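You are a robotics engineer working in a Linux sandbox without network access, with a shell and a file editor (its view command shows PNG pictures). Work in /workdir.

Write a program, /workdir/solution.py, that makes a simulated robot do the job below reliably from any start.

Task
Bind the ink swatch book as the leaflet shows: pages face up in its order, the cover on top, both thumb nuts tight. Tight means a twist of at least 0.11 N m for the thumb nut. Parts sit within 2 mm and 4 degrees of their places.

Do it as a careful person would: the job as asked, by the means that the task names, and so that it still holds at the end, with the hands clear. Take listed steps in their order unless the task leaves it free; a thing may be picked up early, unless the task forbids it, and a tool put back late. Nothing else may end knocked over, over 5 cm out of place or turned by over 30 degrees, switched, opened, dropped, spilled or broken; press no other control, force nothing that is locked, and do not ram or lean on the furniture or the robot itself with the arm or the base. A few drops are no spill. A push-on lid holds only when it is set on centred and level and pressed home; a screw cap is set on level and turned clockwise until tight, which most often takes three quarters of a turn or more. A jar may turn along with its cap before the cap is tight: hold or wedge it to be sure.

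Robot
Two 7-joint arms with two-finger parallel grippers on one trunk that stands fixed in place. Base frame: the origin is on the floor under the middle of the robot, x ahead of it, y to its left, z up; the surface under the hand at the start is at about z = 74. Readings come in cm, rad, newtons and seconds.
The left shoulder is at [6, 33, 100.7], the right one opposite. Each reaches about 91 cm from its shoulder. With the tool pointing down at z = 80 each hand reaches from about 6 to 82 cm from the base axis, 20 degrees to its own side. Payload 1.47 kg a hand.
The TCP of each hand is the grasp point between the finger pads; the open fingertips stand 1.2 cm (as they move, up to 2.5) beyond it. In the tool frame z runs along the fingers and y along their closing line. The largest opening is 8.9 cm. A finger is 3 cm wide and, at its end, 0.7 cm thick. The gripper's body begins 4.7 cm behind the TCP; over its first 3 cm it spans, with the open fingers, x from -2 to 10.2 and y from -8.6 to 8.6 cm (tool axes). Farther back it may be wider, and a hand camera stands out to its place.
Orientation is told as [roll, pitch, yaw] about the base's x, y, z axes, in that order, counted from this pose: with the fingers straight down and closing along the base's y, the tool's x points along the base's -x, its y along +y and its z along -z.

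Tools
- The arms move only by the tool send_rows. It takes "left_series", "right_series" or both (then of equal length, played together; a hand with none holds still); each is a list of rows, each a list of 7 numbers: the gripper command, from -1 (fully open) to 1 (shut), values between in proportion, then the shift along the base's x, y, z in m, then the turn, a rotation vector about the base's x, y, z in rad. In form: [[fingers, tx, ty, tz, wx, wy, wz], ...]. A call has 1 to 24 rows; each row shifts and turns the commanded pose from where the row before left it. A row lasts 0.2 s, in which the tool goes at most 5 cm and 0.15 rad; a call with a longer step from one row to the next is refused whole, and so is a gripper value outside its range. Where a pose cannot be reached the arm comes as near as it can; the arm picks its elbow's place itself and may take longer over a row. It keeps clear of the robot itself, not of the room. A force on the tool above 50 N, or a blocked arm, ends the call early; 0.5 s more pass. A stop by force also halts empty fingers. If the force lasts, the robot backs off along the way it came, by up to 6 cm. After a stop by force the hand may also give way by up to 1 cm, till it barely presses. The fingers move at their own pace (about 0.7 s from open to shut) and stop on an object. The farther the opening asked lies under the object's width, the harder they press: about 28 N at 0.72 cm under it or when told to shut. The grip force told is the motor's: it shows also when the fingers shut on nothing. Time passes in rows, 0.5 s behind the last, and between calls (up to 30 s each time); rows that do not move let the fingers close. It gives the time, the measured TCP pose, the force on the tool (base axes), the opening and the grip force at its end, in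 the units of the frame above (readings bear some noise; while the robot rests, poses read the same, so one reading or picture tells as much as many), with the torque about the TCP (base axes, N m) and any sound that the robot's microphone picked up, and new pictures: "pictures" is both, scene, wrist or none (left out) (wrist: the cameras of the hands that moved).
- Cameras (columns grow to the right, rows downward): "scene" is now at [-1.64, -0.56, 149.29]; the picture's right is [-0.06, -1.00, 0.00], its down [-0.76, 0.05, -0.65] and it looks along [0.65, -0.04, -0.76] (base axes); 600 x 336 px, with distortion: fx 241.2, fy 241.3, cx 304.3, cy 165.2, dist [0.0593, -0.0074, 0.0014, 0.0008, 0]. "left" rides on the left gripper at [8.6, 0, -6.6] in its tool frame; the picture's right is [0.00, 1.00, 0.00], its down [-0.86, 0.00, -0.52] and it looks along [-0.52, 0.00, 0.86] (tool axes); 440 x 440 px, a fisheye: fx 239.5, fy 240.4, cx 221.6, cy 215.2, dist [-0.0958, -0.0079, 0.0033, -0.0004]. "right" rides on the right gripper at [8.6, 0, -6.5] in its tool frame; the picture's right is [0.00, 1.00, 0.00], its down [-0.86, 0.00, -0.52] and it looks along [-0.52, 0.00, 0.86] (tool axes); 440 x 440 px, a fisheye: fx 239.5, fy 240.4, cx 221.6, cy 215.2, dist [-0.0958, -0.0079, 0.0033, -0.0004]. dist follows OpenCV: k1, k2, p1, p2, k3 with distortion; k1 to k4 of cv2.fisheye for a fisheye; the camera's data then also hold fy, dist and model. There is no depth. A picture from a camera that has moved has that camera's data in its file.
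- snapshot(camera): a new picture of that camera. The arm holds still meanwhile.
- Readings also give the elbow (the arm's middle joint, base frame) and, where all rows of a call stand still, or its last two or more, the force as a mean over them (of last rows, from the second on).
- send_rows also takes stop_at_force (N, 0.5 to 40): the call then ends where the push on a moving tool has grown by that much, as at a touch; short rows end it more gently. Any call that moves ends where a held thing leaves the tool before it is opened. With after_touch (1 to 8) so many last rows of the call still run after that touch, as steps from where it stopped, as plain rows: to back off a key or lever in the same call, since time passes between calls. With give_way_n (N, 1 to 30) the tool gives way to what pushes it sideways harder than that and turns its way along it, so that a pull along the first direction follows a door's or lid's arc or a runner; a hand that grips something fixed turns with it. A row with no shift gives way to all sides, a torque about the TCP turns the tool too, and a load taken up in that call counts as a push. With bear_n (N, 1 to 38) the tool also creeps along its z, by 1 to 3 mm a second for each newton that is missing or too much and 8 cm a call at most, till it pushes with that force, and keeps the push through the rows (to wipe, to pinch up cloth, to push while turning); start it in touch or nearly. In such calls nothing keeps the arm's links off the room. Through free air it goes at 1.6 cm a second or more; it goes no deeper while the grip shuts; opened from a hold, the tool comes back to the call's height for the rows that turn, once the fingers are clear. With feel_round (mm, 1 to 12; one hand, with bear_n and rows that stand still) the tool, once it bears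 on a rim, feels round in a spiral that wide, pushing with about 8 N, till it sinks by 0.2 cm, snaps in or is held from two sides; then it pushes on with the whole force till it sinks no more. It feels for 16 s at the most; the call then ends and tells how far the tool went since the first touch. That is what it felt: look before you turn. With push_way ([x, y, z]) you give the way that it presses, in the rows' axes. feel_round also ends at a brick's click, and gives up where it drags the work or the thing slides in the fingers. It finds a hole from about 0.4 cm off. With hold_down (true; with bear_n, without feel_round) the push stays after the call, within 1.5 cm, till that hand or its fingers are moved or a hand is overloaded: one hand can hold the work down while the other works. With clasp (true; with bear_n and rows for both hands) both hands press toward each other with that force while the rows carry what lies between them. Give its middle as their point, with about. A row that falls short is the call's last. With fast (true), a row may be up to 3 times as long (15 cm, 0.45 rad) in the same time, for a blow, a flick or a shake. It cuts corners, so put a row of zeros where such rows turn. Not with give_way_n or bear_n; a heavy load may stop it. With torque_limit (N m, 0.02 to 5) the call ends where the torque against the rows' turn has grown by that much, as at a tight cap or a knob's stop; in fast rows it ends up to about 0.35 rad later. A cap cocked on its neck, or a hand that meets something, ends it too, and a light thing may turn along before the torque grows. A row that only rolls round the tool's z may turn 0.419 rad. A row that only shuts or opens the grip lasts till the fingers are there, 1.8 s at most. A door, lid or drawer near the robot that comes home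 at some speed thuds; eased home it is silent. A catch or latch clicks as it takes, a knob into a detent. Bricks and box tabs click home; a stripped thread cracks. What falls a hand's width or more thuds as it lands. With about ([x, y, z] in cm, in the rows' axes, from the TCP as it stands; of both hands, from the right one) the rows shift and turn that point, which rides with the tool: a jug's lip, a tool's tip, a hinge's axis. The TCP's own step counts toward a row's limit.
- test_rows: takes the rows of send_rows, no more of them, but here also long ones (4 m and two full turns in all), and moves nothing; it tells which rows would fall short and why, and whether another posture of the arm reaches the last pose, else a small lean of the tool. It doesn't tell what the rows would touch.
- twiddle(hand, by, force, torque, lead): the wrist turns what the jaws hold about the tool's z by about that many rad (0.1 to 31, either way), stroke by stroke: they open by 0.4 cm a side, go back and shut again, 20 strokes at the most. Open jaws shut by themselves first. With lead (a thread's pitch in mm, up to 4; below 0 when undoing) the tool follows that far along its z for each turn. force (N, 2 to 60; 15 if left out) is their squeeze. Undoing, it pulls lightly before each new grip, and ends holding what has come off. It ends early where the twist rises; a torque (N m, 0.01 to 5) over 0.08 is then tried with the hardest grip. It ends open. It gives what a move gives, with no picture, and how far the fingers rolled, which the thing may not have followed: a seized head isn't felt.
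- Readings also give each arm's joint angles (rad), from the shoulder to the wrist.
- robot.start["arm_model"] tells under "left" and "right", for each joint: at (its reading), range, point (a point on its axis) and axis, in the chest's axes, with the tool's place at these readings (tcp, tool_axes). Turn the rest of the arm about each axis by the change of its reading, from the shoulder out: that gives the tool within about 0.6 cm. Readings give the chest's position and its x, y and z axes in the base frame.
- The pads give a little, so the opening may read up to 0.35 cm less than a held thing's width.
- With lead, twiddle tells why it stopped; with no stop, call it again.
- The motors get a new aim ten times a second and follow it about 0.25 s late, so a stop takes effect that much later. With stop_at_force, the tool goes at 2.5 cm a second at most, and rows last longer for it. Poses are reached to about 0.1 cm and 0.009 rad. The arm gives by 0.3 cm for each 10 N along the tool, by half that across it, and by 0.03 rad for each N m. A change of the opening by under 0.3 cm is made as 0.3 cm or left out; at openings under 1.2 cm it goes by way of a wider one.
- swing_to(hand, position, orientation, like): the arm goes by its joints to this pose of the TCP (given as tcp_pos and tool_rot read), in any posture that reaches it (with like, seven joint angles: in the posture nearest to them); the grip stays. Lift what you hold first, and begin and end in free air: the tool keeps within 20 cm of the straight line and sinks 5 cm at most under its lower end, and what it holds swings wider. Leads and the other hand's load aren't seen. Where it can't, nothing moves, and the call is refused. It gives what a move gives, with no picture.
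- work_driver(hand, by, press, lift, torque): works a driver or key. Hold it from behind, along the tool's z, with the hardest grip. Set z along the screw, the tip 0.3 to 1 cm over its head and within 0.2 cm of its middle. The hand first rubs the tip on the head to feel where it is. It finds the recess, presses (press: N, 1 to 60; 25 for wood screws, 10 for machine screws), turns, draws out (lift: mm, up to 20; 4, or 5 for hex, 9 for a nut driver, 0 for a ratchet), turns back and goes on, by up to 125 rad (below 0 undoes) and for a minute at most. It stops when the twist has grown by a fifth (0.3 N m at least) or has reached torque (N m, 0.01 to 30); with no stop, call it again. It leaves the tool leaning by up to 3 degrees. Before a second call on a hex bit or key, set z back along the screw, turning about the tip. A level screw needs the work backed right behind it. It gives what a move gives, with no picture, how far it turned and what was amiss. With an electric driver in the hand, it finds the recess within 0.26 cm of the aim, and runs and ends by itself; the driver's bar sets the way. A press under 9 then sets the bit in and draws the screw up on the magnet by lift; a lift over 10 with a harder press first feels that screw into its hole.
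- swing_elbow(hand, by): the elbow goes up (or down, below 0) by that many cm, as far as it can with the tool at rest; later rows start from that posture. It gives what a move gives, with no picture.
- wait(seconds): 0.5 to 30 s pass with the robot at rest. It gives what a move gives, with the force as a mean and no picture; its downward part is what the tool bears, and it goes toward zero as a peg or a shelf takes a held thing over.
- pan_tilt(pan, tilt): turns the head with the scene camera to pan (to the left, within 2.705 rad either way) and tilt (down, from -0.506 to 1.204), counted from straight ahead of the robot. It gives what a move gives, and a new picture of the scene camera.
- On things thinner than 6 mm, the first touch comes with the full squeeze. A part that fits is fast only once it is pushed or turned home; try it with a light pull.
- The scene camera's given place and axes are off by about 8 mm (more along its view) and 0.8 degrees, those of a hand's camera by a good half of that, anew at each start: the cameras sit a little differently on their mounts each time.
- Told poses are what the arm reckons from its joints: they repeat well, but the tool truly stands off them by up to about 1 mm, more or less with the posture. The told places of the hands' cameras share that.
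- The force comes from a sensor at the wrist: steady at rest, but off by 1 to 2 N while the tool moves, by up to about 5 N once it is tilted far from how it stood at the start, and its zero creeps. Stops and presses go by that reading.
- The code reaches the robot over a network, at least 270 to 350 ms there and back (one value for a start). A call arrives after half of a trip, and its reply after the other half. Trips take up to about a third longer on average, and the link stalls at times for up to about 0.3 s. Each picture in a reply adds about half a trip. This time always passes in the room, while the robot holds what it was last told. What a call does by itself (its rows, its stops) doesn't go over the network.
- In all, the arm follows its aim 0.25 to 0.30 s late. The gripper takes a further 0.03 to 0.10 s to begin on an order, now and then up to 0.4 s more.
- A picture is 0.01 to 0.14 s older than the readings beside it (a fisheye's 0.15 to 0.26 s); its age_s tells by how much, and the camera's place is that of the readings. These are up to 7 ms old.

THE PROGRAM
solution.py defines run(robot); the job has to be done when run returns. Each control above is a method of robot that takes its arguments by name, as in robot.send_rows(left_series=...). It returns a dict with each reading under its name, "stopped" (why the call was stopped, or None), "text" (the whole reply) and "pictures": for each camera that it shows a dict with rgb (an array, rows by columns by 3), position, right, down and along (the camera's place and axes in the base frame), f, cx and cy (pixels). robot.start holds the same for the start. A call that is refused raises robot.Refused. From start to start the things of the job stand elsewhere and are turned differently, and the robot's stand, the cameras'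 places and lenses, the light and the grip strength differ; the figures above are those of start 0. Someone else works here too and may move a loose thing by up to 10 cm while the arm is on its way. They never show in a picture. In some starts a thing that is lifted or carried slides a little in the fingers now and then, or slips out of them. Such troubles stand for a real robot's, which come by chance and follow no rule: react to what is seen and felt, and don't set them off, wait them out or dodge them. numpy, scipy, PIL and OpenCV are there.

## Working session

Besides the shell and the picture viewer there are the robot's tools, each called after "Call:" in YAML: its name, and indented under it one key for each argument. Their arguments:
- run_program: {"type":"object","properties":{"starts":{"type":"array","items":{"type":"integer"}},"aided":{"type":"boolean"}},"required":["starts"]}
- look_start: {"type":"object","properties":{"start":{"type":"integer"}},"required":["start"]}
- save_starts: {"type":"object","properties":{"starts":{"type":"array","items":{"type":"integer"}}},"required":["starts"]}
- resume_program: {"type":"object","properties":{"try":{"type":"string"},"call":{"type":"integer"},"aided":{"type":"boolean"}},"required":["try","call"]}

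Start 0 reads:
time_s: 0.0
left_tcp_pos: [43.99, 14.33, 106.04]
left_tool_rot: [-0.002, 0.001, 0.005]
left_ft_force: [0.0, 0.0, 0.0]
left_wrist_torque: [0.0, 0.0, 0.0]
left_opening: 8.87
left_gripper_force: 0.0
left_joint angles: [0.799, -0.199, -0.309, 1.974, -0.059, 1.358, -2.628]
left_elbow: [6.49, 34.8, 130.38]
right_tcp_pos: [39.8, -23.55, 108.9]
right_tool_rot: [0.0, 0.0, 0.003]
right_ft_force: [0.0, 0.0, 0.0]
right_wrist_torque: [0.0, 0.0, 0.0]
right_opening: 8.87
right_gripper_force: 0.0
right_joint angles: [1.346, -0.665, -0.744, 2.08, -0.431, 1.583, -2.431]
right_elbow: [6.11, -48.4, 126.1]
chest position: [-0.01, -0.0, 100.7]
chest axes: [[1.0, 0.0004, 0.0], [-0.0004, 1.0, 0.0], [0.0, 0.0, 1.0]]
head pan, tilt: [-0.065, 0.866]
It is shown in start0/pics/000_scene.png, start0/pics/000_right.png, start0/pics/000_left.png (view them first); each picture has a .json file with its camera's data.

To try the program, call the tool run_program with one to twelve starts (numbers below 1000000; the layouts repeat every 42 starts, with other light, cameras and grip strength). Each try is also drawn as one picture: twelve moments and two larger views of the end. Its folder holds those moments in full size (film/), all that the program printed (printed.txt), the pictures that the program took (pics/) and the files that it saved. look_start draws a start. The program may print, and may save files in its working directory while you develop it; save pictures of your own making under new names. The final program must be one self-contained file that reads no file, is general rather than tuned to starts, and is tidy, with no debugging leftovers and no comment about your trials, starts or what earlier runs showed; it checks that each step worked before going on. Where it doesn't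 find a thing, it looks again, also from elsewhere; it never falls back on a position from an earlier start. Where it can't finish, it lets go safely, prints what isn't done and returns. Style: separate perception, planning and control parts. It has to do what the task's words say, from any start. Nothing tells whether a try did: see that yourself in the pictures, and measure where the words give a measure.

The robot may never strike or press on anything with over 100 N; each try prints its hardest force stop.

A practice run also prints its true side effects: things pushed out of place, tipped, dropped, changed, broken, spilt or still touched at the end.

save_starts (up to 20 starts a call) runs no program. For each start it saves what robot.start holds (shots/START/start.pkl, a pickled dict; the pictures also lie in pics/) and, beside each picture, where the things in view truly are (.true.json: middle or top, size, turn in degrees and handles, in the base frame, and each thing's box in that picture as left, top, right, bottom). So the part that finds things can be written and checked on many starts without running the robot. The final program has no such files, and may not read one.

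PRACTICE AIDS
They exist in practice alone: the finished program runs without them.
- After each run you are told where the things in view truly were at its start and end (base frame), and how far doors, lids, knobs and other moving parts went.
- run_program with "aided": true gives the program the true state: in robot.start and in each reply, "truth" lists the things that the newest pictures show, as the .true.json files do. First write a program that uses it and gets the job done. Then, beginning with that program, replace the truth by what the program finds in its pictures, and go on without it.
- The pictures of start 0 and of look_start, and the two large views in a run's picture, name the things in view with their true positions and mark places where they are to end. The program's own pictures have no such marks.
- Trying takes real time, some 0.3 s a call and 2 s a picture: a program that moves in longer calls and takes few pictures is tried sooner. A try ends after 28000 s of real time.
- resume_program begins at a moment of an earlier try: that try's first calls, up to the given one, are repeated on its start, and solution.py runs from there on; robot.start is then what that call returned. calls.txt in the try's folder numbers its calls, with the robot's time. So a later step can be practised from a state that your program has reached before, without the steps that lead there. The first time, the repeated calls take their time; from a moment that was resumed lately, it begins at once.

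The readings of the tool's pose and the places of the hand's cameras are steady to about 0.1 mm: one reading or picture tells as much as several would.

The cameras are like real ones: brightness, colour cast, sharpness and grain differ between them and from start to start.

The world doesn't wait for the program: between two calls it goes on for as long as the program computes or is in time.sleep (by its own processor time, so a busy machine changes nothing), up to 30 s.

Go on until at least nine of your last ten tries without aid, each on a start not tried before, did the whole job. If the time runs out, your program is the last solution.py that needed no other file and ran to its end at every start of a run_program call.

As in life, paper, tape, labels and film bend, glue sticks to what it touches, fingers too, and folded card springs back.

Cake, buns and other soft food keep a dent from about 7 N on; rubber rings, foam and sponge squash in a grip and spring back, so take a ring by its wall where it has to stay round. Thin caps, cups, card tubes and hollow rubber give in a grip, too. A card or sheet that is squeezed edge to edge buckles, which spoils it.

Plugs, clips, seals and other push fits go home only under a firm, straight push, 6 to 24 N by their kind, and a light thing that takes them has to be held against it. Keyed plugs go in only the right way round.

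```bash
cd /workdir && ls -laR . | head -50 && cat start0/pics/*.json && nproc && free -g && python3 -c "import cv2, scipy, numpy, sys; print(cv2.__version__, scipy.__version__, numpy.__version__, sys.version)"
```

```text
.:
total 16
drwxr-xr-x  4 agent agent 4096 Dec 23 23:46 .
drwxr-xr-x 22 root  root  4096 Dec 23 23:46 ..
drwxr-xr-x  2 agent agent 4096 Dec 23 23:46 pics
drwxr-xr-x  3 agent agent 4096 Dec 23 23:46 start0

./pics:
total 8
drwxr-xr-x 2 agent agent 4096 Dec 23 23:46 .
drwxr-xr-x 4 agent agent 4096 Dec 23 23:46 ..

./start0:
total 12
drwxr-xr-x 3 agent agent 4096 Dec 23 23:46 .
drwxr-xr-x 4 agent agent 4096 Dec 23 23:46 ..
drwxr-xr-x 2 agent agent 4096 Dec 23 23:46 pics

./start0/pics:
total 768
drwxr-xr-x 2 agent agent   4096 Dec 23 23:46 .
drwxr-xr-x 3 agent agent   4096 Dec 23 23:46 ..
-rw-r--r-- 1 agent agent    270 Jan  1  1970 000_left.json
-rw-r--r-- 1 agent agent 210826 Jan  1  1970 000_left.png
-rw-r--r-- 1 agent agent    273 Jan  1  1970 000_right.json
-rw-r--r-- 1 agent agent 242471 Jan  1  1970 000_right.png
-rw-r--r-- 1 agent agent    274 Jan  1  1970 000_scene.json
-rw-r--r-- 1 agent agent 304602 Jan  1  1970 000_scene.png
{"position": [35.3, 14.3, 112.73], "right": [-0.0042, 1.0, -0.0024], "down": [0.8562, 0.0049, 0.5165], "along": [0.5165, 0.0002, -0.8562], "f": 239.5, "cx": 221.6, "cy": 215.2, "fy": 240.4, "dist": [-0.0958, -0.0079, 0.0033, -0.0004], "model": "fisheye", "age_s": 0.188}{"position": [31.24, -23.52, 115.42], "right": [-0.0026, 1.0, -0.0005], "down": [0.8554, 0.0024, 0.5179], "along": [0.5179, 0.0009, -0.8554], "f": 239.5, "cx": 221.6, "cy": 215.2, "fy": 240.4, "dist": [-0.0958, -0.0079, 0.0033, -0.0004], "model": "fisheye", "age_s": 0.189}{"position": [-1.64, -0.56, 149.29], "right": [-0.0646, -0.9979, 0.0], "down": [-0.7598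, 0.0492, -0.6483], "along": [0.647, -0.0419, -0.7614], "f": 241.2, "cx": 304.3, "cy": 165.2, "fy": 241.3, "dist": [0.0593, -0.0074, 0.0014, 0.0008, 0], "model": "radial", "age_s": 0.109}2
               total        used        free      shared  buff/cache   available
Mem:               3           0           3           0           0           3
Swap:              0           0           0
4.12.0 1.16.1 2.3.5 3.13.15 (main, Aug  5 2026, 12:25:43) [GCC 15.3.0]
```

View /workdir/start0/pics/000_scene.png

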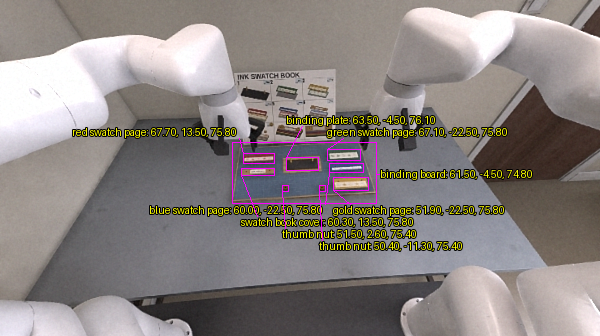

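View /workdir/start0/pics/000_right.png

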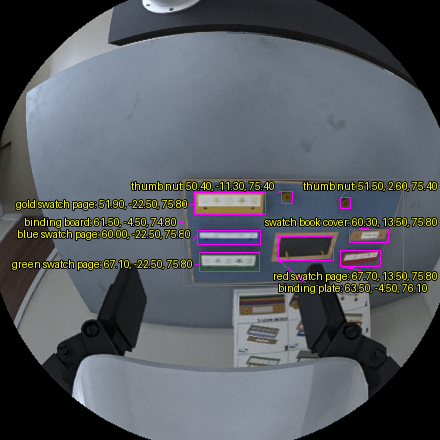

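View /workdir/start0/pics/000_left.png

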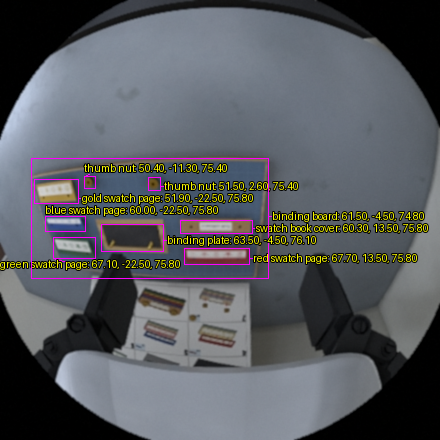

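Call:
save_starts:
  starts: [0,1,2,3,4,5,6,7,8,9,10,11,12,13,14,15,16,17,18,19]

```text
shots/0: start.pkl, pics/000_scene.true.json, pics/000_right.true.json, pics/000_left.true.json
shots/1: start.pkl, pics/000_scene.true.json, pics/000_right.true.json, pics/000_left.true.json
shots/2: start.pkl, pics/000_scene.true.json, pics/000_right.true.json, pics/000_left.true.json
shots/3: start.pkl, pics/000_scene.true.json, pics/000_right.true.json, pics/000_left.true.json
shots/4: start.pkl, pics/000_scene.true.json, pics/000_right.true.json, pics/000_left.true.json
shots/5: start.pkl, pics/000_scene.true.json, pics/000_right.true.json, pics/000_left.true.json
shots/6: start.pkl, pics/000_scene.true.json, pics/000_right.true.json, pics/000_left.true.json
shots/7: start.pkl, pics/000_scene.true.json, pics/000_right.true.json, pics/000_left.true.json
shots/8: start.pkl, pics/000_scene.true.json, pics/000_right.true.json, pics/000_left.true.json
shots/9: start.pkl, pics/000_scene.true.json, pics/000_right.true.json, pics/000_left.true.json
shots/10: start.pkl, pics/000_scene.true.json, pics/000_right.true.json, pics/000_left.true.json
shots/11: start.pkl, pics/000_scene.true.json, pics/000_right.true.json, pics/000_left.true.json
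shots/12: start.pkl, pics/000_scene.true.json, pics/000_right.true.json, pics/000_left.true.json
shots/13: start.pkl, pics/000_scene.true.json, pics/000_right.true.json, pics/000_left.true.json
shots/14: start.pkl, pics/000_scene.true.json, pics/000_right.true.json, pics/000_left.true.json
shots/15: start.pkl, pics/000_scene.true.json, pics/000_right.true.json, pics/000_left.true.json
shots/16: start.pkl, pics/000_scene.true.json, pics/000_right.true.json, pics/000_left.true.json
shots/17: start.pkl, pics/000_scene.true.json, pics/000_right.true.json, pics/000_left.true.json
shots/18: start.pkl, pics/000_scene.true.json, pics/000_right.true.json, pics/000_left.true.json
shots/19: start.pkl, pics/000_scene.true.json, pics/000_right.true.json, pics/000_left.true.json
```

Call:
look_start:
  start: 1

```text
time_s: 0.0
left_tcp_pos: [38.1, 26.28, 107.29]
left_tool_rot: [0.0, 0.0, 0.002]
left_ft_force: [0.0, 0.0, 0.0]
left_wrist_torque: [0.0, 0.0, 0.0]
left_opening: 8.88
left_gripper_force: 0.0
left_joint angles: [0.592, -0.539, -0.288, 2.211, -0.147, 1.452, -2.78]
left_elbow: [-2.09, 40.2, 128.39]
right_tcp_pos: [37.13, -12.43, 107.74]
right_tool_rot: [0.0, 0.0, 0.002]
right_ft_force: [0.0, 0.0, 0.0]
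right_wrist_torque: [0.0, 0.0, 0.0]
right_opening: 8.88
right_gripper_force: 0.0
right_joint angles: [1.07, -0.393, -0.391, 2.079, -0.148, 1.429, -2.416]
right_elbow: [4.49, -39.93, 129.6]
chest position: [-0.02, -0.01, 100.7]
chest axes: [[1.0, 0.0004, 0.0], [-0.0004, 1.0, 0.0], [0.0, 0.0, 1.0]]
head pan, tilt: [0.173, 0.864]
pictures: runs/002_start1/pics/000_scene.png, runs/002_start1/pics/000_right.png, runs/002_start1/pics/000_left.png
```

```bash
cd /workdir && ls -R shots/0; cat shots/0/pics/000_scene.true.json; echo; python3 -c "
import pickle
s=pickle.load(open('shots/0/start.pkl','rb'))
for k,v in s.items():
    if k=='pictures':
        for c,p in v.items(): print(c,{a:(b if a!='rgb' else b.shape) for a,b in p.items()})
    else: print(k,':',v)
"
```

```text
shots/0:
pics
start.pkl

shots/0/pics:
000_left.json
000_left.png
000_left.true.json
000_right.json
000_right.png
000_right.true.json
000_scene.json
000_scene.png
000_scene.true.json
{"time_s": 0.0, "things": [{"name": "green swatch page", "centre": [67.1, -22.5, 75.8], "size": [13.2, 5.4, 0.2], "yaw": -90.0, "tilt": 0, "foot_top_z": [75.7, 75.9], "box": [327, 149, 360, 160]}, {"name": "gold swatch page", "centre": [51.9, -22.5, 75.8], "size": [13.2, 4.8, 0.2], "yaw": -90.0, "tilt": 0, "foot_top_z": [75.7, 75.9], "box": [333, 177, 368, 190]}, {"name": "red swatch page", "centre": [67.7, 13.5, 75.8], "size": [13.2, 4.2, 0.2], "yaw": -90.0, "tilt": 0, "foot_top_z": [75.7, 75.9], "box": [243, 153, 274, 163]}, {"name": "blue swatch page", "centre": [60.0, -22.5, 75.8], "size": [13.2, 3.6, 0.2], "yaw": -90.0, "tilt": 0, "foot_top_z": [75.7, 75.9], "box": [329, 163, 363, 172]}, {"name": "swatch book cover", "centre": [60.3, 13.5, 75.8], "size": [13.2, 3.0, 0.2], "yaw": -90.0, "tilt": 0, "foot_top_z": [75.7, 75.9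], "box": [241, 168, 274, 175]}, {"name": "thumb nut", "centre": [51.5, 2.6, 75.4], "size": [2.1, 2.1, 1.1], "yaw": -101.0, "tilt": 0, "foot_top_z": [74.9, 76.0], "box": [282, 185, 288, 191]}, {"name": "thumb nut", "centre": [50.4, -11.3, 75.4], "size": [2.1, 2.1, 1.1], "yaw": 143.0, "tilt": 0, "foot_top_z": [74.9, 76.0], "box": [319, 185, 325, 191]}, {"name": "binding board", "centre": [61.5, -4.5, 74.8], "size": [54.0, 28.0, 1.7], "yaw": -90.0, "tilt": 0, "foot_top_z": [74.0, 75.7], "box": [232, 142, 376, 203]}, {"name": "binding plate", "centre": [63.5, -4.5, 76.1], "size": [13.2, 5.7, 2.4], "yaw": -90.0, "tilt": 0, "foot_top_z": [74.9, 77.3], "box": [286, 157, 318, 170]}]}
stopped : None
text : time_s: 0.0
left_tcp_pos: [43.99, 14.33, 106.04]
left_tool_rot: [-0.002, 0.001, 0.005]
left_ft_force: [0.0, 0.0, 0.0]
left_wrist_torque: [0.0, 0.0, 0.0]
left_opening: 8.87
left_gripper_force: 0.0
left_joint angles: [0.799, -0.199, -0.309, 1.974, -0.059, 1.358, -2.628]
left_elbow: [6.49, 34.8, 130.38]
right_tcp_pos: [39.8, -23.55, 108.9]
right_tool_rot: [0.0, 0.0, 0.003]
right_ft_force: [0.0, 0.0, 0.0]
right_wrist_torque: [0.0, 0.0, 0.0]
right_opening: 8.87
right_gripper_force: 0.0
right_joint angles: [1.346, -0.665, -0.744, 2.08, -0.431, 1.583, -2.431]
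right_elbow: [6.11, -48.4, 126.1]
chest position: [-0.01, -0.0, 100.7]
chest axes: [[1.0, 0.0004, 0.0], [-0.0004, 1.0, 0.0], [0.0, 0.0, 1.0]]
head pan, tilt: [-0.065, 0.866]
time_s : 0.0
left_tcp_pos : [43.99, 14.33, 106.04]
left_tool_rot : [-0.002, 0.001, 0.005]
left_ft_force : [0.0, 0.0, 0.0]
left_wrist_torque : [0.0, 0.0, 0.0]
left_opening : 8.87
left_gripper_force : 0.0
left_joint angles : [0.799, -0.199, -0.309, 1.974, -0.059, 1.358, -2.628]
left_elbow : [6.49, 34.8, 130.38]
right_tcp_pos : [39.8, -23.55, 108.9]
right_tool_rot : [0.0, 0.0, 0.003]
right_ft_force : [0.0, 0.0, 0.0]
right_wrist_torque : [0.0, 0.0, 0.0]
right_opening : 8.87
right_gripper_force : 0.0
right_joint angles : [1.346, -0.665, -0.744, 2.08, -0.431, 1.583, -2.431]
right_elbow : [6.11, -48.4, 126.1]
chest position : [-0.01, -0.0, 100.7]
chest axes : [[1.0, 0.0004, 0.0], [-0.0004, 1.0, 0.0], [0.0, 0.0, 1.0]]
head pan, tilt : [-0.065, 0.866]
scene {'position': array([ -1.64,  -0.56, 149.29]), 'right': array([-0.0646, -0.9979,  0.    ]), 'down': array([-0.7598,  0.0492, -0.6483]), 'along': array([ 0.647 , -0.0419, -0.7614]), 'f': 241.2, 'cx': 304.3, 'cy': 165.2, 'fy': 241.3, 'dist': array([ 0.0593, -0.0074,  0.0014,  0.0008,  0.    ]), 'model': 'radial', 'age_s': 0.109, 'rgb': (336, 600, 3)}
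right {'position': array([ 31.24, -23.52, 115.42]), 'right': array([-2.6e-03,  1.0e+00, -5.0e-04]), 'down': array([0.8554, 0.0024, 0.5179]), 'along': array([ 0.5179,  0.0009, -0.8554]), 'f': 239.5, 'cx': 221.6, 'cy': 215.2, 'fy': 240.4, 'dist': array([-0.0958, -0.0079,  0.0033, -0.0004]), 'model': 'fisheye', 'age_s': 0.189, 'rgb': (440, 440, 3)}
left {'position': array([ 35.3 ,  14.3 , 112.73]), 'right': array([-0.0042,  1.    , -0.0024]), 'down': array([0.8562, 0.0049, 0.5165]), 'along': array([ 5.165e-01,  2.000e-04, -8.562e-01]), 'f': 239.5, 'cx': 221.6, 'cy': 215.2, 'fy': 240.4, 'dist': array([-0.0958, -0.0079,  0.0033, -0.0004]), 'model': 'fisheye', 'age_s': 0.188, 'rgb': (440, 440, 3)}
arm_model : {'left': {'at': [0.79954, -0.19949, -0.30892, 1.97449, -0.05899, 1.35856, -2.62812], 'range': [[-3.05433, 3.05433], [-2.02458, 2.05949], [-3.05433, 3.05433], [-0.05236, 3.15905], [-3.05433, 3.05433], [-1.65806, 3.10669], [-3.05433, 3.05433]], 'point': [[6.0, 33.0, 0.0], [6.0, 33.0, 0.0], [1.95, 37.16, 28.72], [6.51, 34.76, 29.71], [37.4, 18.06, 30.03], [37.4, 18.06, 30.03], [44.02, 14.34, 20.32]], 'axis': [[0.0, 0.0, -1.0], [0.717, 0.6971, 0.0], [0.1382, -0.1421, -0.9802], [0.4752, 0.8778, -0.0603], [-0.8534, 0.4765, 0.2114], [0.4871, 0.8734, -0.0026], [0.002, 0.0019, 1.0]], 'slides': [False, False, False, False, False, False, False], 'tcp': [43.99, 14.31, 5.34], 'tool_axes': [[-1.0, -0.0047, 0.002], [-0.0047, 1.0, -0.0019], [-0.002, -0.0019, -1.0]]}, 'right': {'at': [1.34547, -0.66497, -0.74299, 2.08096, -0.43057, 1.58319, -2.43089], 'range': [[-3.05433, 3.05433], [-2.02458, 2.05949], [-3.05433, 3.05433], [-0.05236, 3.15905], [-3.05433, 3.05433], [-1.65806, 3.10669], [-3.05433, 3.05433]], 'point': [[6.0, -33.0, 0.0], [6.0, -33.0, 0.0], [1.96, -50.62, 23.06], [6.1, -48.45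, 25.44], [34.04, -28.53, 32.9], [34.04, -28.53, 32.9], [39.78, -23.55, 23.2]], 'axis': [[0.0, 0.0, 1.0], [-0.9747, 0.2234, 0.0], [-0.1379, -0.6014, 0.7869], [-0.5988, 0.6835, 0.4174], [0.7558, 0.6547, 0.0122], [-0.6548, 0.7558, 0.0001], [-0.0002, -0.0001, -1.0]], 'slides': [False, False, False, False, False, False, False], 'tcp': [39.78, -23.55, 8.22], 'tool_axes': [[-1.0, -0.0032, 0.0002], [-0.0032, 1.0, -0.0001], [-0.0002, -0.0001, -1.0]]}}
```

View /workdir/runs/002_start1/pics/000_scene.png

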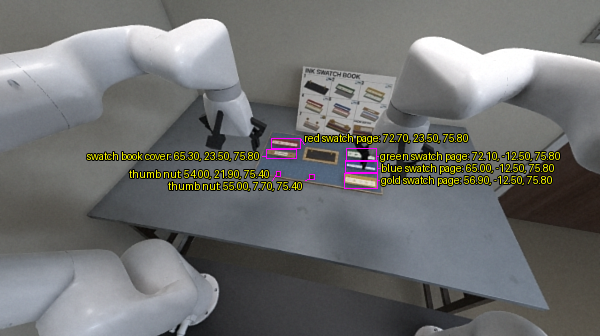

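Call:
save_starts:
  starts: [20,21,22,23,24,25,26,27,28,29,30,31,32,33,34,35,36,37,38,39]

```text
shots/20: start.pkl, pics/000_scene.true.json, pics/000_right.true.json, pics/000_left.true.json
shots/21: start.pkl, pics/000_scene.true.json, pics/000_right.true.json, pics/000_left.true.json
shots/22: start.pkl, pics/000_scene.true.json, pics/000_right.true.json, pics/000_left.true.json
shots/23: start.pkl, pics/000_scene.true.json, pics/000_right.true.json, pics/000_left.true.json
shots/24: start.pkl, pics/000_scene.true.json, pics/000_right.true.json, pics/000_left.true.json
shots/25: start.pkl, pics/000_scene.true.json, pics/000_right.true.json, pics/000_left.true.json
shots/26: start.pkl, pics/000_scene.true.json, pics/000_right.true.json, pics/000_left.true.json
shots/27: start.pkl, pics/000_scene.true.json, pics/000_right.true.json, pics/000_left.true.json
shots/28: start.pkl, pics/000_scene.true.json, pics/000_right.true.json, pics/000_left.true.json
shots/29: start.pkl, pics/000_scene.true.json, pics/000_right.true.json, pics/000_left.true.json
shots/30: start.pkl, pics/000_scene.true.json, pics/000_right.true.json, pics/000_left.true.json
shots/31: start.pkl, pics/000_scene.true.json, pics/000_right.true.json, pics/000_left.true.json
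shots/32: start.pkl, pics/000_scene.true.json, pics/000_right.true.json, pics/000_left.true.json
shots/33: start.pkl, pics/000_scene.true.json, pics/000_right.true.json, pics/000_left.true.json
shots/34: start.pkl, pics/000_scene.true.json, pics/000_right.true.json, pics/000_left.true.json
shots/35: start.pkl, pics/000_scene.true.json, pics/000_right.true.json, pics/000_left.true.json
shots/36: start.pkl, pics/000_scene.true.json, pics/000_right.true.json, pics/000_left.true.json
shots/37: start.pkl, pics/000_scene.true.json, pics/000_right.true.json, pics/000_left.true.json
shots/38: start.pkl, pics/000_scene.true.json, pics/000_right.true.json, pics/000_left.true.json
shots/39: start.pkl, pics/000_scene.true.json, pics/000_right.true.json, pics/000_left.true.json
```

Call:
save_starts:
  starts: [40,41,42,43,44,45]

```text
shots/40: start.pkl, pics/000_scene.true.json, pics/000_right.true.json, pics/000_left.true.json
shots/41: start.pkl, pics/000_scene.true.json, pics/000_right.true.json, pics/000_left.true.json
shots/42: start.pkl, pics/000_scene.true.json, pics/000_right.true.json, pics/000_left.true.json
shots/43: start.pkl, pics/000_scene.true.json, pics/000_right.true.json, pics/000_left.true.json
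shots/44: start.pkl, pics/000_scene.true.json, pics/000_right.true.json, pics/000_left.true.json
shots/45: start.pkl, pics/000_scene.true.json, pics/000_right.true.json, pics/000_left.true.json
```

```bash
cd /workdir && cat > tab.py <<'E'
import json,pickle
for s in range(46):
    T={}
    for c in ['scene','left','right']:
        for t in json.load(open(f'shots/{s}/pics/000_{c}.true.json'))['things']:
            T[(t['name'],tuple(t['centre']))]=t
    b=[t for t in T.values() if t['name']=='binding board']
    b=b[0] if b else None
    st=pickle.load(open(f'shots/{s}/start.pkl','rb'))
    print(s, 'board',b and (b['centre'],b['yaw'],b['size']), st['left_tcp_pos'],st['right_tcp_pos'])
    if b:
      print('    ',' | '.join(f"{t['name'].replace(' swatch page','').replace('swatch book ','')} {t['centre'][0]-b['centre'][0]:.1f},{t['centre'][1]-b['centre'][1]:.1f},{t['centre'][2]-b['centre'][2]:.1f} w{t['size'][1]} y{t['yaw']:.0f} t{t['tilt']}" for t in T.values() if t is not b))
E
python3 tab.py
```

```text
0 board ([61.5, -4.5, 74.8], -90.0, [54.0, 28.0, 1.7]) [43.99, 14.33, 106.04] [39.8, -23.55, 108.9]
     green 5.6,-18.0,1.0 w5.4 y-90 t0 | gold -9.6,-18.0,1.0 w4.8 y-90 t0 | red 6.2,18.0,1.0 w4.2 y-90 t0 | blue -1.5,-18.0,1.0 w3.6 y-90 t0 | cover -1.2,18.0,1.0 w3.0 y-90 t0 | thumb nut -10.0,7.1,0.6 w2.1 y-101 t0 | thumb nut -11.1,-6.8,0.6 w2.1 y143 t0 | binding plate 2.0,0.0,1.3 w5.7 y-90 t0
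1 board None [38.1, 26.28, 107.29] [37.13, -12.43, 107.74]
2 board ([61.5, 0.5, 74.8], -90.0, [54.0, 28.0, 1.7]) [42.86, 25.38, 100.24] [44.0, -14.44, 102.54]
     green 5.6,-18.0,1.0 w5.4 y-90 t0 | gold -9.6,-18.0,1.0 w4.8 y-90 t0 | red 6.2,18.0,1.0 w4.2 y-90 t0 | blue -1.5,-18.0,1.0 w3.6 y-90 t0 | cover -1.2,18.0,1.0 w3.0 y-90 t0 | thumb nut -11.9,18.6,0.6 w2.1 y166 t0 | thumb nut -14.9,7.6,0.2 w2.1 y-92 t90 | binding plate 1.9,0.0,1.3 w5.7 y-90 t0
3 board None [41.67, 20.04, 106.57] [36.72, -13.61, 109.01]
4 board ([66.5, 0.5, 74.8], -90.0, [54.0, 28.0, 1.7]) [44.73, 22.98, 106.43] [56.9, -24.22, 99.23]
     green 5.6,-18.0,1.0 w5.4 y-90 t0 | gold -9.6,-18.0,1.0 w4.8 y-90 t0 | red 6.2,18.0,1.0 w4.2 y-90 t0 | blue -1.5,-18.0,1.0 w3.6 y-90 t0 | cover -1.2,18.0,1.0 w3.0 y-90 t0 | thumb nut -5.8,5.9,0.6 w2.1 y39 t0 | thumb nut -11.1,-2.2,0.6 w2.1 y87 t0 | binding plate 1.9,0.0,1.3 w5.7 y-90 t0
5 board ([66.5, 0.5, 74.8], -90.0, [54.0, 28.0, 1.7]) [49.16, 25.68, 101.54] [38.85, -55.95, 106.04]
     green 5.6,-18.0,1.0 w5.4 y-90 t0 | gold -9.6,-18.0,1.0 w4.8 y-90 t0 | red 6.2,18.0,1.0 w4.2 y-90 t0 | blue -1.5,-18.0,1.0 w3.6 y-90 t0 | cover -1.2,18.0,1.0 w3.0 y-90 t0 | thumb nut -7.9,12.1,0.6 w2.1 y35 t0 | thumb nut -7.1,26.8,0.6 w2.1 y145 t0 | binding plate 2.0,0.0,1.3 w5.7 y-90 t0
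6 board ([61.5, 5.5, 74.8], -90.0, [54.0, 28.0, 1.7]) [54.48, 32.88, 99.89] [38.08, -9.07, 108.14]
     green 5.6,-18.0,1.0 w5.4 y-90 t0 | gold -9.6,-18.0,1.0 w4.8 y-90 t0 | red 6.2,18.0,1.0 w4.2 y-90 t0 | blue -1.5,-18.0,1.0 w3.6 y-90 t0 | cover -1.2,18.0,1.0 w3.0 y-90 t0 | thumb nut -7.5,26.6,0.6 w2.1 y139 t0 | thumb nut -13.1,-1.6,0.6 w2.1 y-74 t0 | binding plate 1.9,0.0,1.3 w5.7 y-90 t0
7 board ([61.5, -9.5, 74.8], -90.0, [54.0, 28.0, 1.7]) [42.94, 17.17, 106.8] [41.92, -19.63, 108.95]
     green 5.6,-18.0,1.0 w5.4 y-90 t0 | gold -9.6,-18.0,1.0 w4.8 y-90 t0 | red 6.2,18.0,1.0 w4.2 y-90 t0 | blue -1.5,-18.0,1.0 w3.6 y-90 t0 | cover -1.2,18.0,1.0 w3.0 y-90 t0 | thumb nut -11.4,16.3,0.6 w2.1 y-94 t0 | thumb nut -15.9,1.7,-0.3 w2.1 y161 t0 | binding plate 2.0,0.0,1.3 w5.7 y-90 t0
8 board ([61.5, -4.5, 74.8], -90.0, [54.0, 28.0, 1.7]) [42.04, 19.33, 106.72] [44.85, -11.36, 104.1]
     green 5.6,-18.0,1.0 w5.4 y-90 t0 | gold -9.6,-18.0,1.0 w4.8 y-90 t0 | red 6.2,18.0,1.0 w4.2 y-90 t0 | blue -1.5,-18.0,1.0 w3.6 y-90 t0 | cover -1.2,18.0,1.0 w3.0 y-90 t0 | thumb nut -5.0,-6.8,0.6 w2.1 y-54 t0 | thumb nut -3.6,28.3,-0.3 w2.1 y165 t0 | binding plate 2.0,0.0,1.3 w5.7 y-90 t0
9 board ([61.5, -4.5, 74.8], -90.0, [54.0, 28.0, 1.7]) [42.57, 18.26, 107.13] [48.4, -26.27, 100.81]
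     green 5.6,-18.0,1.0 w5.4 y-90 t0 | gold -9.6,-18.0,1.0 w4.8 y-90 t0 | red 6.2,18.0,1.0 w4.2 y-90 t0 | blue -1.5,-18.0,1.0 w3.6 y-90 t0 | cover -1.2,18.0,1.0 w3.0 y-90 t0 | thumb nut 7.5,28.2,0.2 w2.1 y-176 t90 | thumb nut -5.6,-8.8,0.6 w2.1 y93 t0 | binding plate 2.0,0.0,1.3 w5.7 y-90 t0
10 board ([66.5, -9.5, 74.8], -90.0, [54.0, 28.0, 1.7]) [42.82, 17.43, 104.7] [42.12, -18.96, 107.49]
     green 5.6,-18.0,1.0 w5.4 y-90 t0 | gold -9.6,-18.0,1.0 w4.8 y-90 t0 | red 6.2,18.0,1.0 w4.2 y-90 t0 | blue -1.5,-18.0,1.0 w3.6 y-90 t0 | cover -1.2,18.0,1.0 w3.0 y-90 t0 | thumb nut -14.7,7.9,0.1 w2.1 y77 t50 | thumb nut -16.0,24.3,-0.3 w2.1 y142 t0 | binding plate 2.0,0.0,1.3 w5.7 y-90 t0
11 board ([66.5, 0.5, 74.8], -90.0, [54.0, 28.0, 1.7]) [42.37, 18.56, 105.54] [42.38, -18.64, 104.25]
     green 5.6,-18.0,1.0 w5.4 y-90 t0 | gold -9.6,-18.0,1.0 w4.8 y-90 t0 | red 6.2,18.0,1.0 w4.2 y-90 t0 | blue -1.5,-18.0,1.0 w3.6 y-90 t0 | cover -1.2,18.0,1.0 w3.0 y-90 t0 | thumb nut -9.1,25.8,0.6 w2.1 y-111 t0 | thumb nut -10.5,-5.1,0.6 w2.1 y-115 t0 | binding plate 1.9,0.0,1.3 w5.7 y-90 t0
12 board ([66.5, -4.5, 74.8], -90.0, [54.0, 28.0, 1.7]) [44.62, 12.37, 102.88] [44.99, -26.14, 100.58]
     green 5.6,-18.0,1.0 w5.4 y-90 t0 | gold -9.6,-18.0,1.0 w4.8 y-90 t0 | red 6.2,18.0,1.0 w4.2 y-90 t0 | blue -1.5,-18.0,1.0 w3.6 y-90 t0 | cover -1.2,18.0,1.0 w3.0 y-90 t0 | thumb nut -8.0,-5.6,0.6 w2.1 y94 t0 | thumb nut -15.5,-15.1,-0.3 w2.1 y62 t0 | binding plate 2.0,0.0,1.3 w5.7 y-90 t0
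13 board None [46.34, 24.94, 103.15] [35.24, -60.41, 103.95]
14 board ([61.5, 0.5, 74.8], -90.0, [54.0, 28.0, 1.7]) [40.06, 23.09, 105.45] [48.95, -12.18, 98.65]
     green 5.6,-18.0,1.0 w5.4 y-90 t0 | gold -9.6,-18.0,1.0 w4.8 y-90 t0 | red 6.2,18.0,1.0 w4.2 y-90 t0 | blue -1.5,-18.0,1.0 w3.6 y-90 t0 | cover -1.2,18.0,1.0 w3.0 y-90 t0 | thumb nut -10.6,6.8,0.6 w2.1 y-22 t0 | thumb nut 15.0,23.1,0.2 w2.1 y92 t90 | binding plate 1.9,0.0,1.3 w5.7 y-90 t0 | leaflet 27.1,-5.6,12.5 w19.3 y-91 t0
15 board ([61.5, 5.5, 74.8], -90.0, [54.0, 28.0, 1.7]) [31.15, 64.16, 105.42] [45.46, -8.75, 100.76]
     green 5.6,-18.0,1.0 w5.4 y-90 t0 | gold -9.6,-18.0,1.0 w4.8 y-90 t0 | red 6.2,18.0,1.0 w4.2 y-90 t0 | blue -1.5,-18.0,1.0 w3.6 y-90 t0 | cover -1.2,18.0,1.0 w3.0 y-90 t0 | thumb nut -11.4,24.0,0.6 w2.1 y100 t0 | thumb nut -8.5,-1.0,0.6 w2.1 y-23 t0 | binding plate 1.9,0.0,1.3 w5.7 y-90 t0
16 board ([61.5, -4.5, 74.8], -90.0, [54.0, 28.0, 1.7]) [41.53, 20.45, 103.42] [42.68, -17.97, 105.0]
     green 5.6,-18.0,1.0 w5.4 y-90 t0 | gold -9.6,-18.0,1.0 w4.8 y-90 t0 | red 6.2,18.0,1.0 w4.2 y-90 t0 | blue -1.5,-18.0,1.0 w3.6 y-90 t0 | cover -1.2,18.0,1.0 w3.0 y-90 t0 | thumb nut -11.5,-8.1,0.6 w2.1 y-88 t0 | thumb nut 10.7,28.2,-0.3 w2.1 y170 t0 | binding plate 2.0,0.0,1.3 w5.7 y-90 t0
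17 board ([66.5, 0.5, 74.8], -90.0, [54.0, 28.0, 1.7]) [47.51, 24.47, 100.34] [43.44, -16.14, 104.99]
     green 5.6,-18.0,1.0 w5.4 y-90 t0 | gold -9.6,-18.0,1.0 w4.8 y-90 t0 | red 6.2,18.0,1.0 w4.2 y-90 t0 | blue -1.5,-18.0,1.0 w3.6 y-90 t0 | cover -1.2,18.0,1.0 w3.0 y-90 t0 | thumb nut -10.4,18.8,0.6 w2.1 y-91 t0 | thumb nut -9.3,-5.1,0.6 w2.1 y89 t0 | binding plate 1.9,0.0,1.3 w5.7 y-90 t0
18 board ([61.5, -4.5, 74.8], -90.0, [54.0, 28.0, 1.7]) [48.14, 23.22, 98.5] [45.44, -66.3, 99.15]
     green 5.6,-18.0,1.0 w5.4 y-90 t0 | gold -9.6,-18.0,1.0 w4.8 y-90 t0 | red 6.2,18.0,1.0 w4.2 y-90 t0 | blue -1.5,-18.0,1.0 w3.6 y-90 t0 | cover -1.2,18.0,1.0 w3.0 y-90 t0 | thumb nut -3.6,1.7,0.6 w2.1 y-43 t0 | thumb nut -13.6,19.5,0.6 w2.1 y-99 t0 | binding plate 2.0,0.0,1.3 w5.7 y-90 t0
19 board ([61.5, 0.5, 74.8], -90.0, [54.0, 28.0, 1.7]) [46.03, 27.13, 102.46] [37.86, -10.05, 108.91]
     green 5.6,-18.0,1.0 w5.4 y-90 t0 | gold -9.6,-18.0,1.0 w4.8 y-90 t0 | red 6.2,18.0,1.0 w4.2 y-90 t0 | blue -1.5,-18.0,1.0 w3.6 y-90 t0 | cover -1.2,18.0,1.0 w3.0 y-90 t0 | thumb nut -5.8,5.5,0.6 w2.1 y-60 t0 | thumb nut -15.6,7.2,-0.3 w2.1 y-98 t0 | binding plate 2.0,0.0,1.3 w5.7 y-90 t0
20 board ([61.5, 0.5, 74.8], -90.0, [54.0, 28.0, 1.7]) [38.91, 25.09, 109.25] [43.87, -14.65, 103.58]
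     green 5.6,-18.0,1.0 w5.4 y-90 t0 | gold -9.6,-18.0,1.0 w4.8 y-90 t0 | red 6.2,18.0,1.0 w4.2 y-90 t0 | blue -1.5,-18.0,1.0 w3.6 y-90 t0 | cover -1.2,18.0,1.0 w3.0 y-90 t0 | thumb nut -11.4,-1.0,0.6 w2.1 y8 t0 | thumb nut -9.9,10.0,0.6 w2.1 y-30 t0 | binding plate 1.9,0.0,1.3 w5.7 y-90 t0
21 board ([61.5, 10.5, 74.8], -90.0, [54.0, 28.0, 1.7]) [44.36, 36.73, 99.63] [40.68, -53.08, 105.29]
     green 5.6,-18.0,1.0 w5.4 y-90 t0 | gold -9.6,-18.0,1.0 w4.8 y-90 t0 | red 6.2,18.0,1.0 w4.2 y-90 t0 | blue -1.5,-18.0,1.0 w3.6 y-90 t0 | cover -1.2,18.0,1.0 w3.0 y-90 t0 | thumb nut -6.9,20.3,0.6 w2.1 y124 t0 | thumb nut -7.5,1.0,0.6 w2.1 y85 t0 | binding plate 2.0,0.0,1.3 w5.7 y-90 t0
22 board ([61.5, 0.5, 74.8], -90.0, [54.0, 28.0, 1.7]) [58.68, 27.8, 100.57] [53.96, -22.32, 98.22]
     green 5.6,-18.0,1.0 w5.4 y-90 t0 | gold -9.6,-18.0,1.0 w4.8 y-90 t0 | red 6.2,18.0,1.0 w4.2 y-90 t0 | blue -1.5,-18.0,1.0 w3.6 y-90 t0 | cover -1.2,18.0,1.0 w3.0 y-90 t0 | thumb nut 12.5,24.3,0.6 w2.1 y-23 t0 | thumb nut -5.1,-4.3,0.6 w2.1 y-87 t0 | binding plate 1.9,0.0,1.3 w5.7 y-90 t0 | leaflet 27.9,1.8,12.5 w19.3 y-91 t0
23 board None [41.52, 20.42, 103.87] [34.45, -61.19, 108.36]
24 board ([61.5, -4.5, 74.8], -90.0, [54.0, 28.0, 1.7]) [40.22, 22.9, 106.36] [43.74, -15.19, 106.77]
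     green 5.6,-18.0,1.0 w5.4 y-90 t0 | gold -9.6,-18.0,1.0 w4.8 y-90 t0 | red 6.2,18.0,1.0 w4.2 y-90 t0 | blue -1.5,-18.0,1.0 w3.6 y-90 t0 | cover -1.2,18.0,1.0 w3.0 y-90 t0 | thumb nut -10.2,8.2,0.6 w2.1 y-24 t0 | thumb nut -13.9,15.2,0.6 w2.1 y73 t0 | binding plate 2.0,0.0,1.3 w5.7 y-90 t0
25 board ([66.5, -4.5, 74.8], -90.0, [54.0, 28.0, 1.7]) [39.95, 23.36, 105.01] [43.3, -16.37, 105.56]
     green 5.6,-18.0,1.0 w5.4 y-90 t0 | gold -9.6,-18.0,1.0 w4.8 y-90 t0 | red 6.2,18.0,1.0 w4.2 y-90 t0 | blue -1.5,-18.0,1.0 w3.6 y-90 t0 | cover -1.2,18.0,1.0 w3.0 y-90 t0 | thumb nut -11.1,-4.9,0.6 w2.1 y-121 t0 | thumb nut -2.4,28.9,-0.3 w2.1 y102 t0 | binding plate 2.0,0.0,1.3 w5.7 y-90 t0
26 board ([61.5, 0.5, 74.8], -90.0, [54.0, 28.0, 1.7]) [39.69, 23.81, 104.11] [43.79, -15.08, 101.08]
     green 5.6,-18.0,1.0 w5.4 y-90 t0 | gold -9.6,-18.0,1.0 w4.8 y-90 t0 | red 6.2,18.0,1.0 w4.2 y-90 t0 | blue -1.5,-18.0,1.0 w3.6 y-90 t0 | cover -1.2,18.0,1.0 w3.0 y-90 t0 | thumb nut 11.3,25.3,0.6 w2.1 y56 t0 | thumb nut -16.5,18.4,-0.3 w2.1 y-135 t180 | binding plate 1.9,0.0,1.3 w5.7 y-90 t0
27 board None [41.13, 21.29, 102.66] [45.12, -66.67, 103.17]
28 board ([61.5, 0.5, 74.8], -90.0, [54.0, 28.0, 1.7]) [46.85, 29.64, 102.1] [38.56, -56.36, 106.06]
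     green 5.6,-18.0,1.0 w5.4 y-90 t0 | gold -9.6,-18.0,1.0 w4.8 y-90 t0 | red 6.2,18.0,1.0 w4.2 y-90 t0 | blue -1.5,-18.0,1.0 w3.6 y-90 t0 | cover -1.2,18.0,1.0 w3.0 y-90 t0 | thumb nut -7.7,-5.5,0.6 w2.1 y22 t0 | thumb nut -12.3,18.8,0.6 w2.1 y-133 t0 | binding plate 1.9,0.0,1.3 w5.7 y-90 t0
29 board ([61.5, 10.5, 74.8], -90.0, [54.0, 28.0, 1.7]) [47.15, 39.93, 108.94] [44.66, -12.21, 102.06]
     green 5.6,-18.0,1.0 w5.4 y-90 t0 | gold -9.6,-18.0,1.0 w4.8 y-90 t0 | red 6.2,18.0,1.0 w4.2 y-90 t0 | blue -1.5,-18.0,1.0 w3.6 y-90 t0 | cover -1.2,18.0,1.0 w3.0 y-90 t0 | thumb nut -15.1,-2.7,0.2 w2.1 y92 t90 | thumb nut -4.3,-0.6,0.6 w2.1 y102 t0 | binding plate 2.0,0.0,1.3 w5.7 y-90 t0
30 board ([61.5, 10.5, 74.8], -90.0, [54.0, 28.0, 1.7]) [42.96, 31.68, 105.93] [40.1, -53.96, 107.18]
     green 5.6,-18.0,1.0 w5.4 y-90 t0 | gold -9.6,-18.0,1.0 w4.8 y-90 t0 | red 6.2,18.0,1.0 w4.2 y-90 t0 | blue -1.5,-18.0,1.0 w3.6 y-90 t0 | cover -1.2,18.0,1.0 w3.0 y-90 t0 | thumb nut -11.7,24.1,0.6 w2.1 y77 t0 | thumb nut -4.6,-6.9,0.6 w2.1 y86 t0 | binding plate 2.0,0.0,1.3 w5.7 y-90 t0
31 board None [41.25, 20.99, 109.2] [38.16, -56.88, 109.12]
32 board ([66.5, 5.5, 74.8], -90.0, [54.0, 28.0, 1.7]) [40.84, 21.7, 109.17] [44.79, -11.6, 100.9]
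     green 5.6,-18.0,1.0 w5.4 y-90 t0 | gold -9.6,-18.0,1.0 w4.8 y-90 t0 | red 6.2,18.0,1.0 w4.2 y-90 t0 | blue -1.5,-18.0,1.0 w3.6 y-90 t0 | cover -1.2,18.0,1.0 w3.0 y-90 t0 | thumb nut -12.7,13.1,0.6 w2.1 y-172 t0 | thumb nut -16.0,4.0,-0.3 w2.1 y128 t0 | binding plate 2.0,0.0,1.3 w5.7 y-90 t0
33 board ([61.5, 0.5, 74.8], -90.0, [54.0, 28.0, 1.7]) [39.83, 23.64, 104.45] [45.16, -10.01, 105.1]
     green 5.6,-18.0,1.0 w5.4 y-90 t0 | gold -9.6,-18.0,1.0 w4.8 y-90 t0 | red 6.2,18.0,1.0 w4.2 y-90 t0 | blue -1.5,-18.0,1.0 w3.6 y-90 t0 | cover -1.2,18.0,1.0 w3.0 y-90 t0 | thumb nut -3.4,27.9,0.2 w2.1 y-1 t90 | thumb nut -14.7,8.0,0.2 w2.1 y-162 t54 | binding plate 2.0,0.0,1.3 w5.7 y-90 t0
34 board ([66.5, -4.5, 74.8], -90.0, [54.0, 28.0, 1.7]) [41.36, 20.67, 109.19] [57.1, -29.98, 100.11]
     green 5.6,-18.0,1.0 w5.4 y-90 t0 | gold -9.6,-18.0,1.0 w4.8 y-90 t0 | red 6.2,18.0,1.0 w4.2 y-90 t0 | blue -1.5,-18.0,1.0 w3.6 y-90 t0 | cover -1.2,18.0,1.0 w3.0 y-90 t0 | thumb nut -4.4,7.2,0.6 w2.1 y-10 t0 | thumb nut -3.7,-1.9,0.6 w2.1 y-117 t0 | binding plate 2.0,0.0,1.3 w5.7 y-90 t0
35 board None [32.9, 62.62, 100.35] [46.51, -64.96, 100.01]
36 board ([61.5, 0.5, 74.8], -90.0, [54.0, 28.0, 1.7]) [40.01, 23.34, 104.11] [44.76, -11.85, 103.26]
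     green 5.6,-18.0,1.0 w5.4 y-90 t0 | gold -9.6,-18.0,1.0 w4.8 y-90 t0 | red 6.2,18.0,1.0 w4.2 y-90 t0 | blue -1.5,-18.0,1.0 w3.6 y-90 t0 | cover -1.2,18.0,1.0 w3.0 y-90 t0 | thumb nut -11.6,23.9,0.6 w2.1 y-164 t0 | thumb nut -12.6,15.0,0.6 w2.1 y124 t0 | binding plate 2.0,0.0,1.3 w5.7 y-90 t0
37 board ([66.5, 10.5, 74.8], -90.0, [54.0, 28.0, 1.7]) [37.47, 33.48, 107.55] [56.45, -3.08, 101.06]
     green 5.6,-18.0,1.0 w5.4 y-90 t0 | gold -9.6,-18.0,1.0 w4.8 y-90 t0 | red 6.2,18.0,1.0 w4.2 y-90 t0 | blue -1.5,-18.0,1.0 w3.6 y-90 t0 | cover -1.2,18.0,1.0 w3.0 y-90 t0 | thumb nut 0.1,28.6,-0.3 w2.1 y-113 t0 | thumb nut -15.0,24.8,0.2 w2.1 y94 t90 | binding plate 2.0,0.0,1.3 w5.7 y-90 t0 | leaflet 27.7,-4.5,12.5 w19.3 y-90 t0
38 board ([61.5, 5.5, 74.8], -90.0, [54.0, 28.0, 1.7]) [44.44, 23.61, 100.06] [43.76, -14.88, 104.35]
     green 5.6,-18.0,1.0 w5.4 y-90 t0 | gold -9.6,-18.0,1.0 w4.8 y-90 t0 | red 6.2,18.0,1.0 w4.2 y-90 t0 | blue -1.5,-18.0,1.0 w3.6 y-90 t0 | cover -1.2,18.0,1.0 w3.0 y-90 t0 | thumb nut -15.1,2.2,-0.3 w2.1 y-116 t0 | thumb nut -10.3,-2.3,0.6 w2.1 y-63 t0 | binding plate 1.9,0.0,1.3 w5.7 y-90 t0
39 board ([61.5, 0.5, 74.8], -90.0, [54.0, 28.0, 1.7]) [40.8, 21.87, 109.18] [41.73, -20.02, 106.02]
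     green 5.6,-18.0,1.0 w5.4 y-90 t0 | gold -9.6,-18.0,1.0 w4.8 y-90 t0 | red 6.2,18.0,1.0 w4.2 y-90 t0 | blue -1.5,-18.0,1.0 w3.6 y-90 t0 | cover -1.2,18.0,1.0 w3.0 y-90 t0 | thumb nut -13.2,1.6,0.6 w2.1 y-54 t0 | thumb nut -13.9,-5.0,0.6 w2.1 y-96 t0 | binding plate 1.9,0.0,1.3 w5.7 y-90 t0
40 board ([61.5, 0.5, 74.8], -90.0, [54.0, 28.0, 1.7]) [44.22, 24.44, 105.45] [37.75, -10.42, 108.81]
     green 5.6,-18.0,1.0 w5.4 y-90 t0 | gold -9.6,-18.0,1.0 w4.8 y-90 t0 | red 6.2,18.0,1.0 w4.2 y-90 t0 | blue -1.5,-18.0,1.0 w3.6 y-90 t0 | cover -1.2,18.0,1.0 w3.0 y-90 t0 | thumb nut -13.0,15.4,0.6 w2.1 y45 t0 | thumb nut -15.9,-6.4,-0.3 w2.1 y-100 t0 | binding plate 2.0,0.0,1.3 w5.7 y-90 t0
41 board ([71.5, -9.5, 74.8], -90.0, [54.0, 28.0, 1.7]) [44.69, 12.06, 103.16] [42.53, -18.32, 105.91]
     green 5.6,-18.0,1.0 w5.4 y-90 t0 | gold -9.6,-18.0,1.0 w4.8 y-90 t0 | red 6.2,18.0,1.0 w4.2 y-90 t0 | blue -1.5,-18.0,1.0 w3.6 y-90 t0 | cover -1.2,18.0,1.0 w3.0 y-90 t0 | thumb nut -3.7,5.2,0.6 w2.1 y-78 t0 | thumb nut -11.9,8.3,0.6 w2.1 y-13 t0 | binding plate 2.0,0.0,1.3 w5.7 y-90 t0
42 board ([61.5, -4.5, 74.8], -90.0, [54.0, 28.0, 1.7]) [37.12, 12.49, 108.76] [50.23, -22.8, 98.51]
     green 5.6,-18.0,1.0 w5.4 y-90 t0 | gold -9.6,-18.0,1.0 w4.8 y-90 t0 | red 6.2,18.0,1.0 w4.2 y-90 t0 | blue -1.5,-18.0,1.0 w3.6 y-90 t0 | cover -1.2,18.0,1.0 w3.0 y-90 t0 | thumb nut -10.0,7.1,0.6 w2.1 y-101 t0 | thumb nut -11.1,-6.8,0.6 w2.1 y143 t0 | binding plate 2.0,0.0,1.3 w5.7 y-90 t0
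43 board ([66.5, 5.5, 74.8], -90.0, [54.0, 28.0, 1.7]) [43.71, 25.46, 100.72] [38.87, -55.9, 105.77]
     green 5.6,-18.0,1.0 w5.4 y-90 t0 | gold -9.6,-18.0,1.0 w4.8 y-90 t0 | red 6.2,18.0,1.0 w4.2 y-90 t0 | blue -1.5,-18.0,1.0 w3.6 y-90 t0 | cover -1.2,18.0,1.0 w3.0 y-90 t0 | thumb nut -12.5,16.4,0.6 w2.1 y-45 t0 | thumb nut -11.5,2.2,0.6 w2.1 y77 t0 | binding plate 2.0,0.0,1.3 w5.7 y-90 t0
44 board ([61.5, 0.5, 74.8], -90.0, [54.0, 28.0, 1.7]) [44.42, 29.66, 102.05] [44.53, -12.84, 102.96]
     green 5.6,-18.0,1.0 w5.4 y-90 t0 | gold -9.6,-18.0,1.0 w4.8 y-90 t0 | red 6.2,18.0,1.0 w4.2 y-90 t0 | blue -1.5,-18.0,1.0 w3.6 y-90 t0 | cover -1.2,18.0,1.0 w3.0 y-90 t0 | thumb nut -11.9,18.6,0.6 w2.1 y166 t0 | thumb nut -14.9,7.6,0.2 w2.1 y-92 t90 | binding plate 1.9,0.0,1.3 w5.7 y-90 t0
45 board ([66.5, -4.5, 74.8], -90.0, [54.0, 28.0, 1.7]) [43.17, 16.65, 106.29] [45.09, -66.7, 103.19]
     green 5.6,-18.0,1.0 w5.4 y-90 t0 | gold -9.6,-18.0,1.0 w4.8 y-90 t0 | red 6.2,18.0,1.0 w4.2 y-90 t0 | blue -1.5,-18.0,1.0 w3.6 y-90 t0 | cover -1.2,18.0,1.0 w3.0 y-90 t0 | thumb nut -11.3,11.5,0.6 w2.1 y89 t0 | thumb nut -12.0,16.9,0.6 w2.1 y159 t0
```

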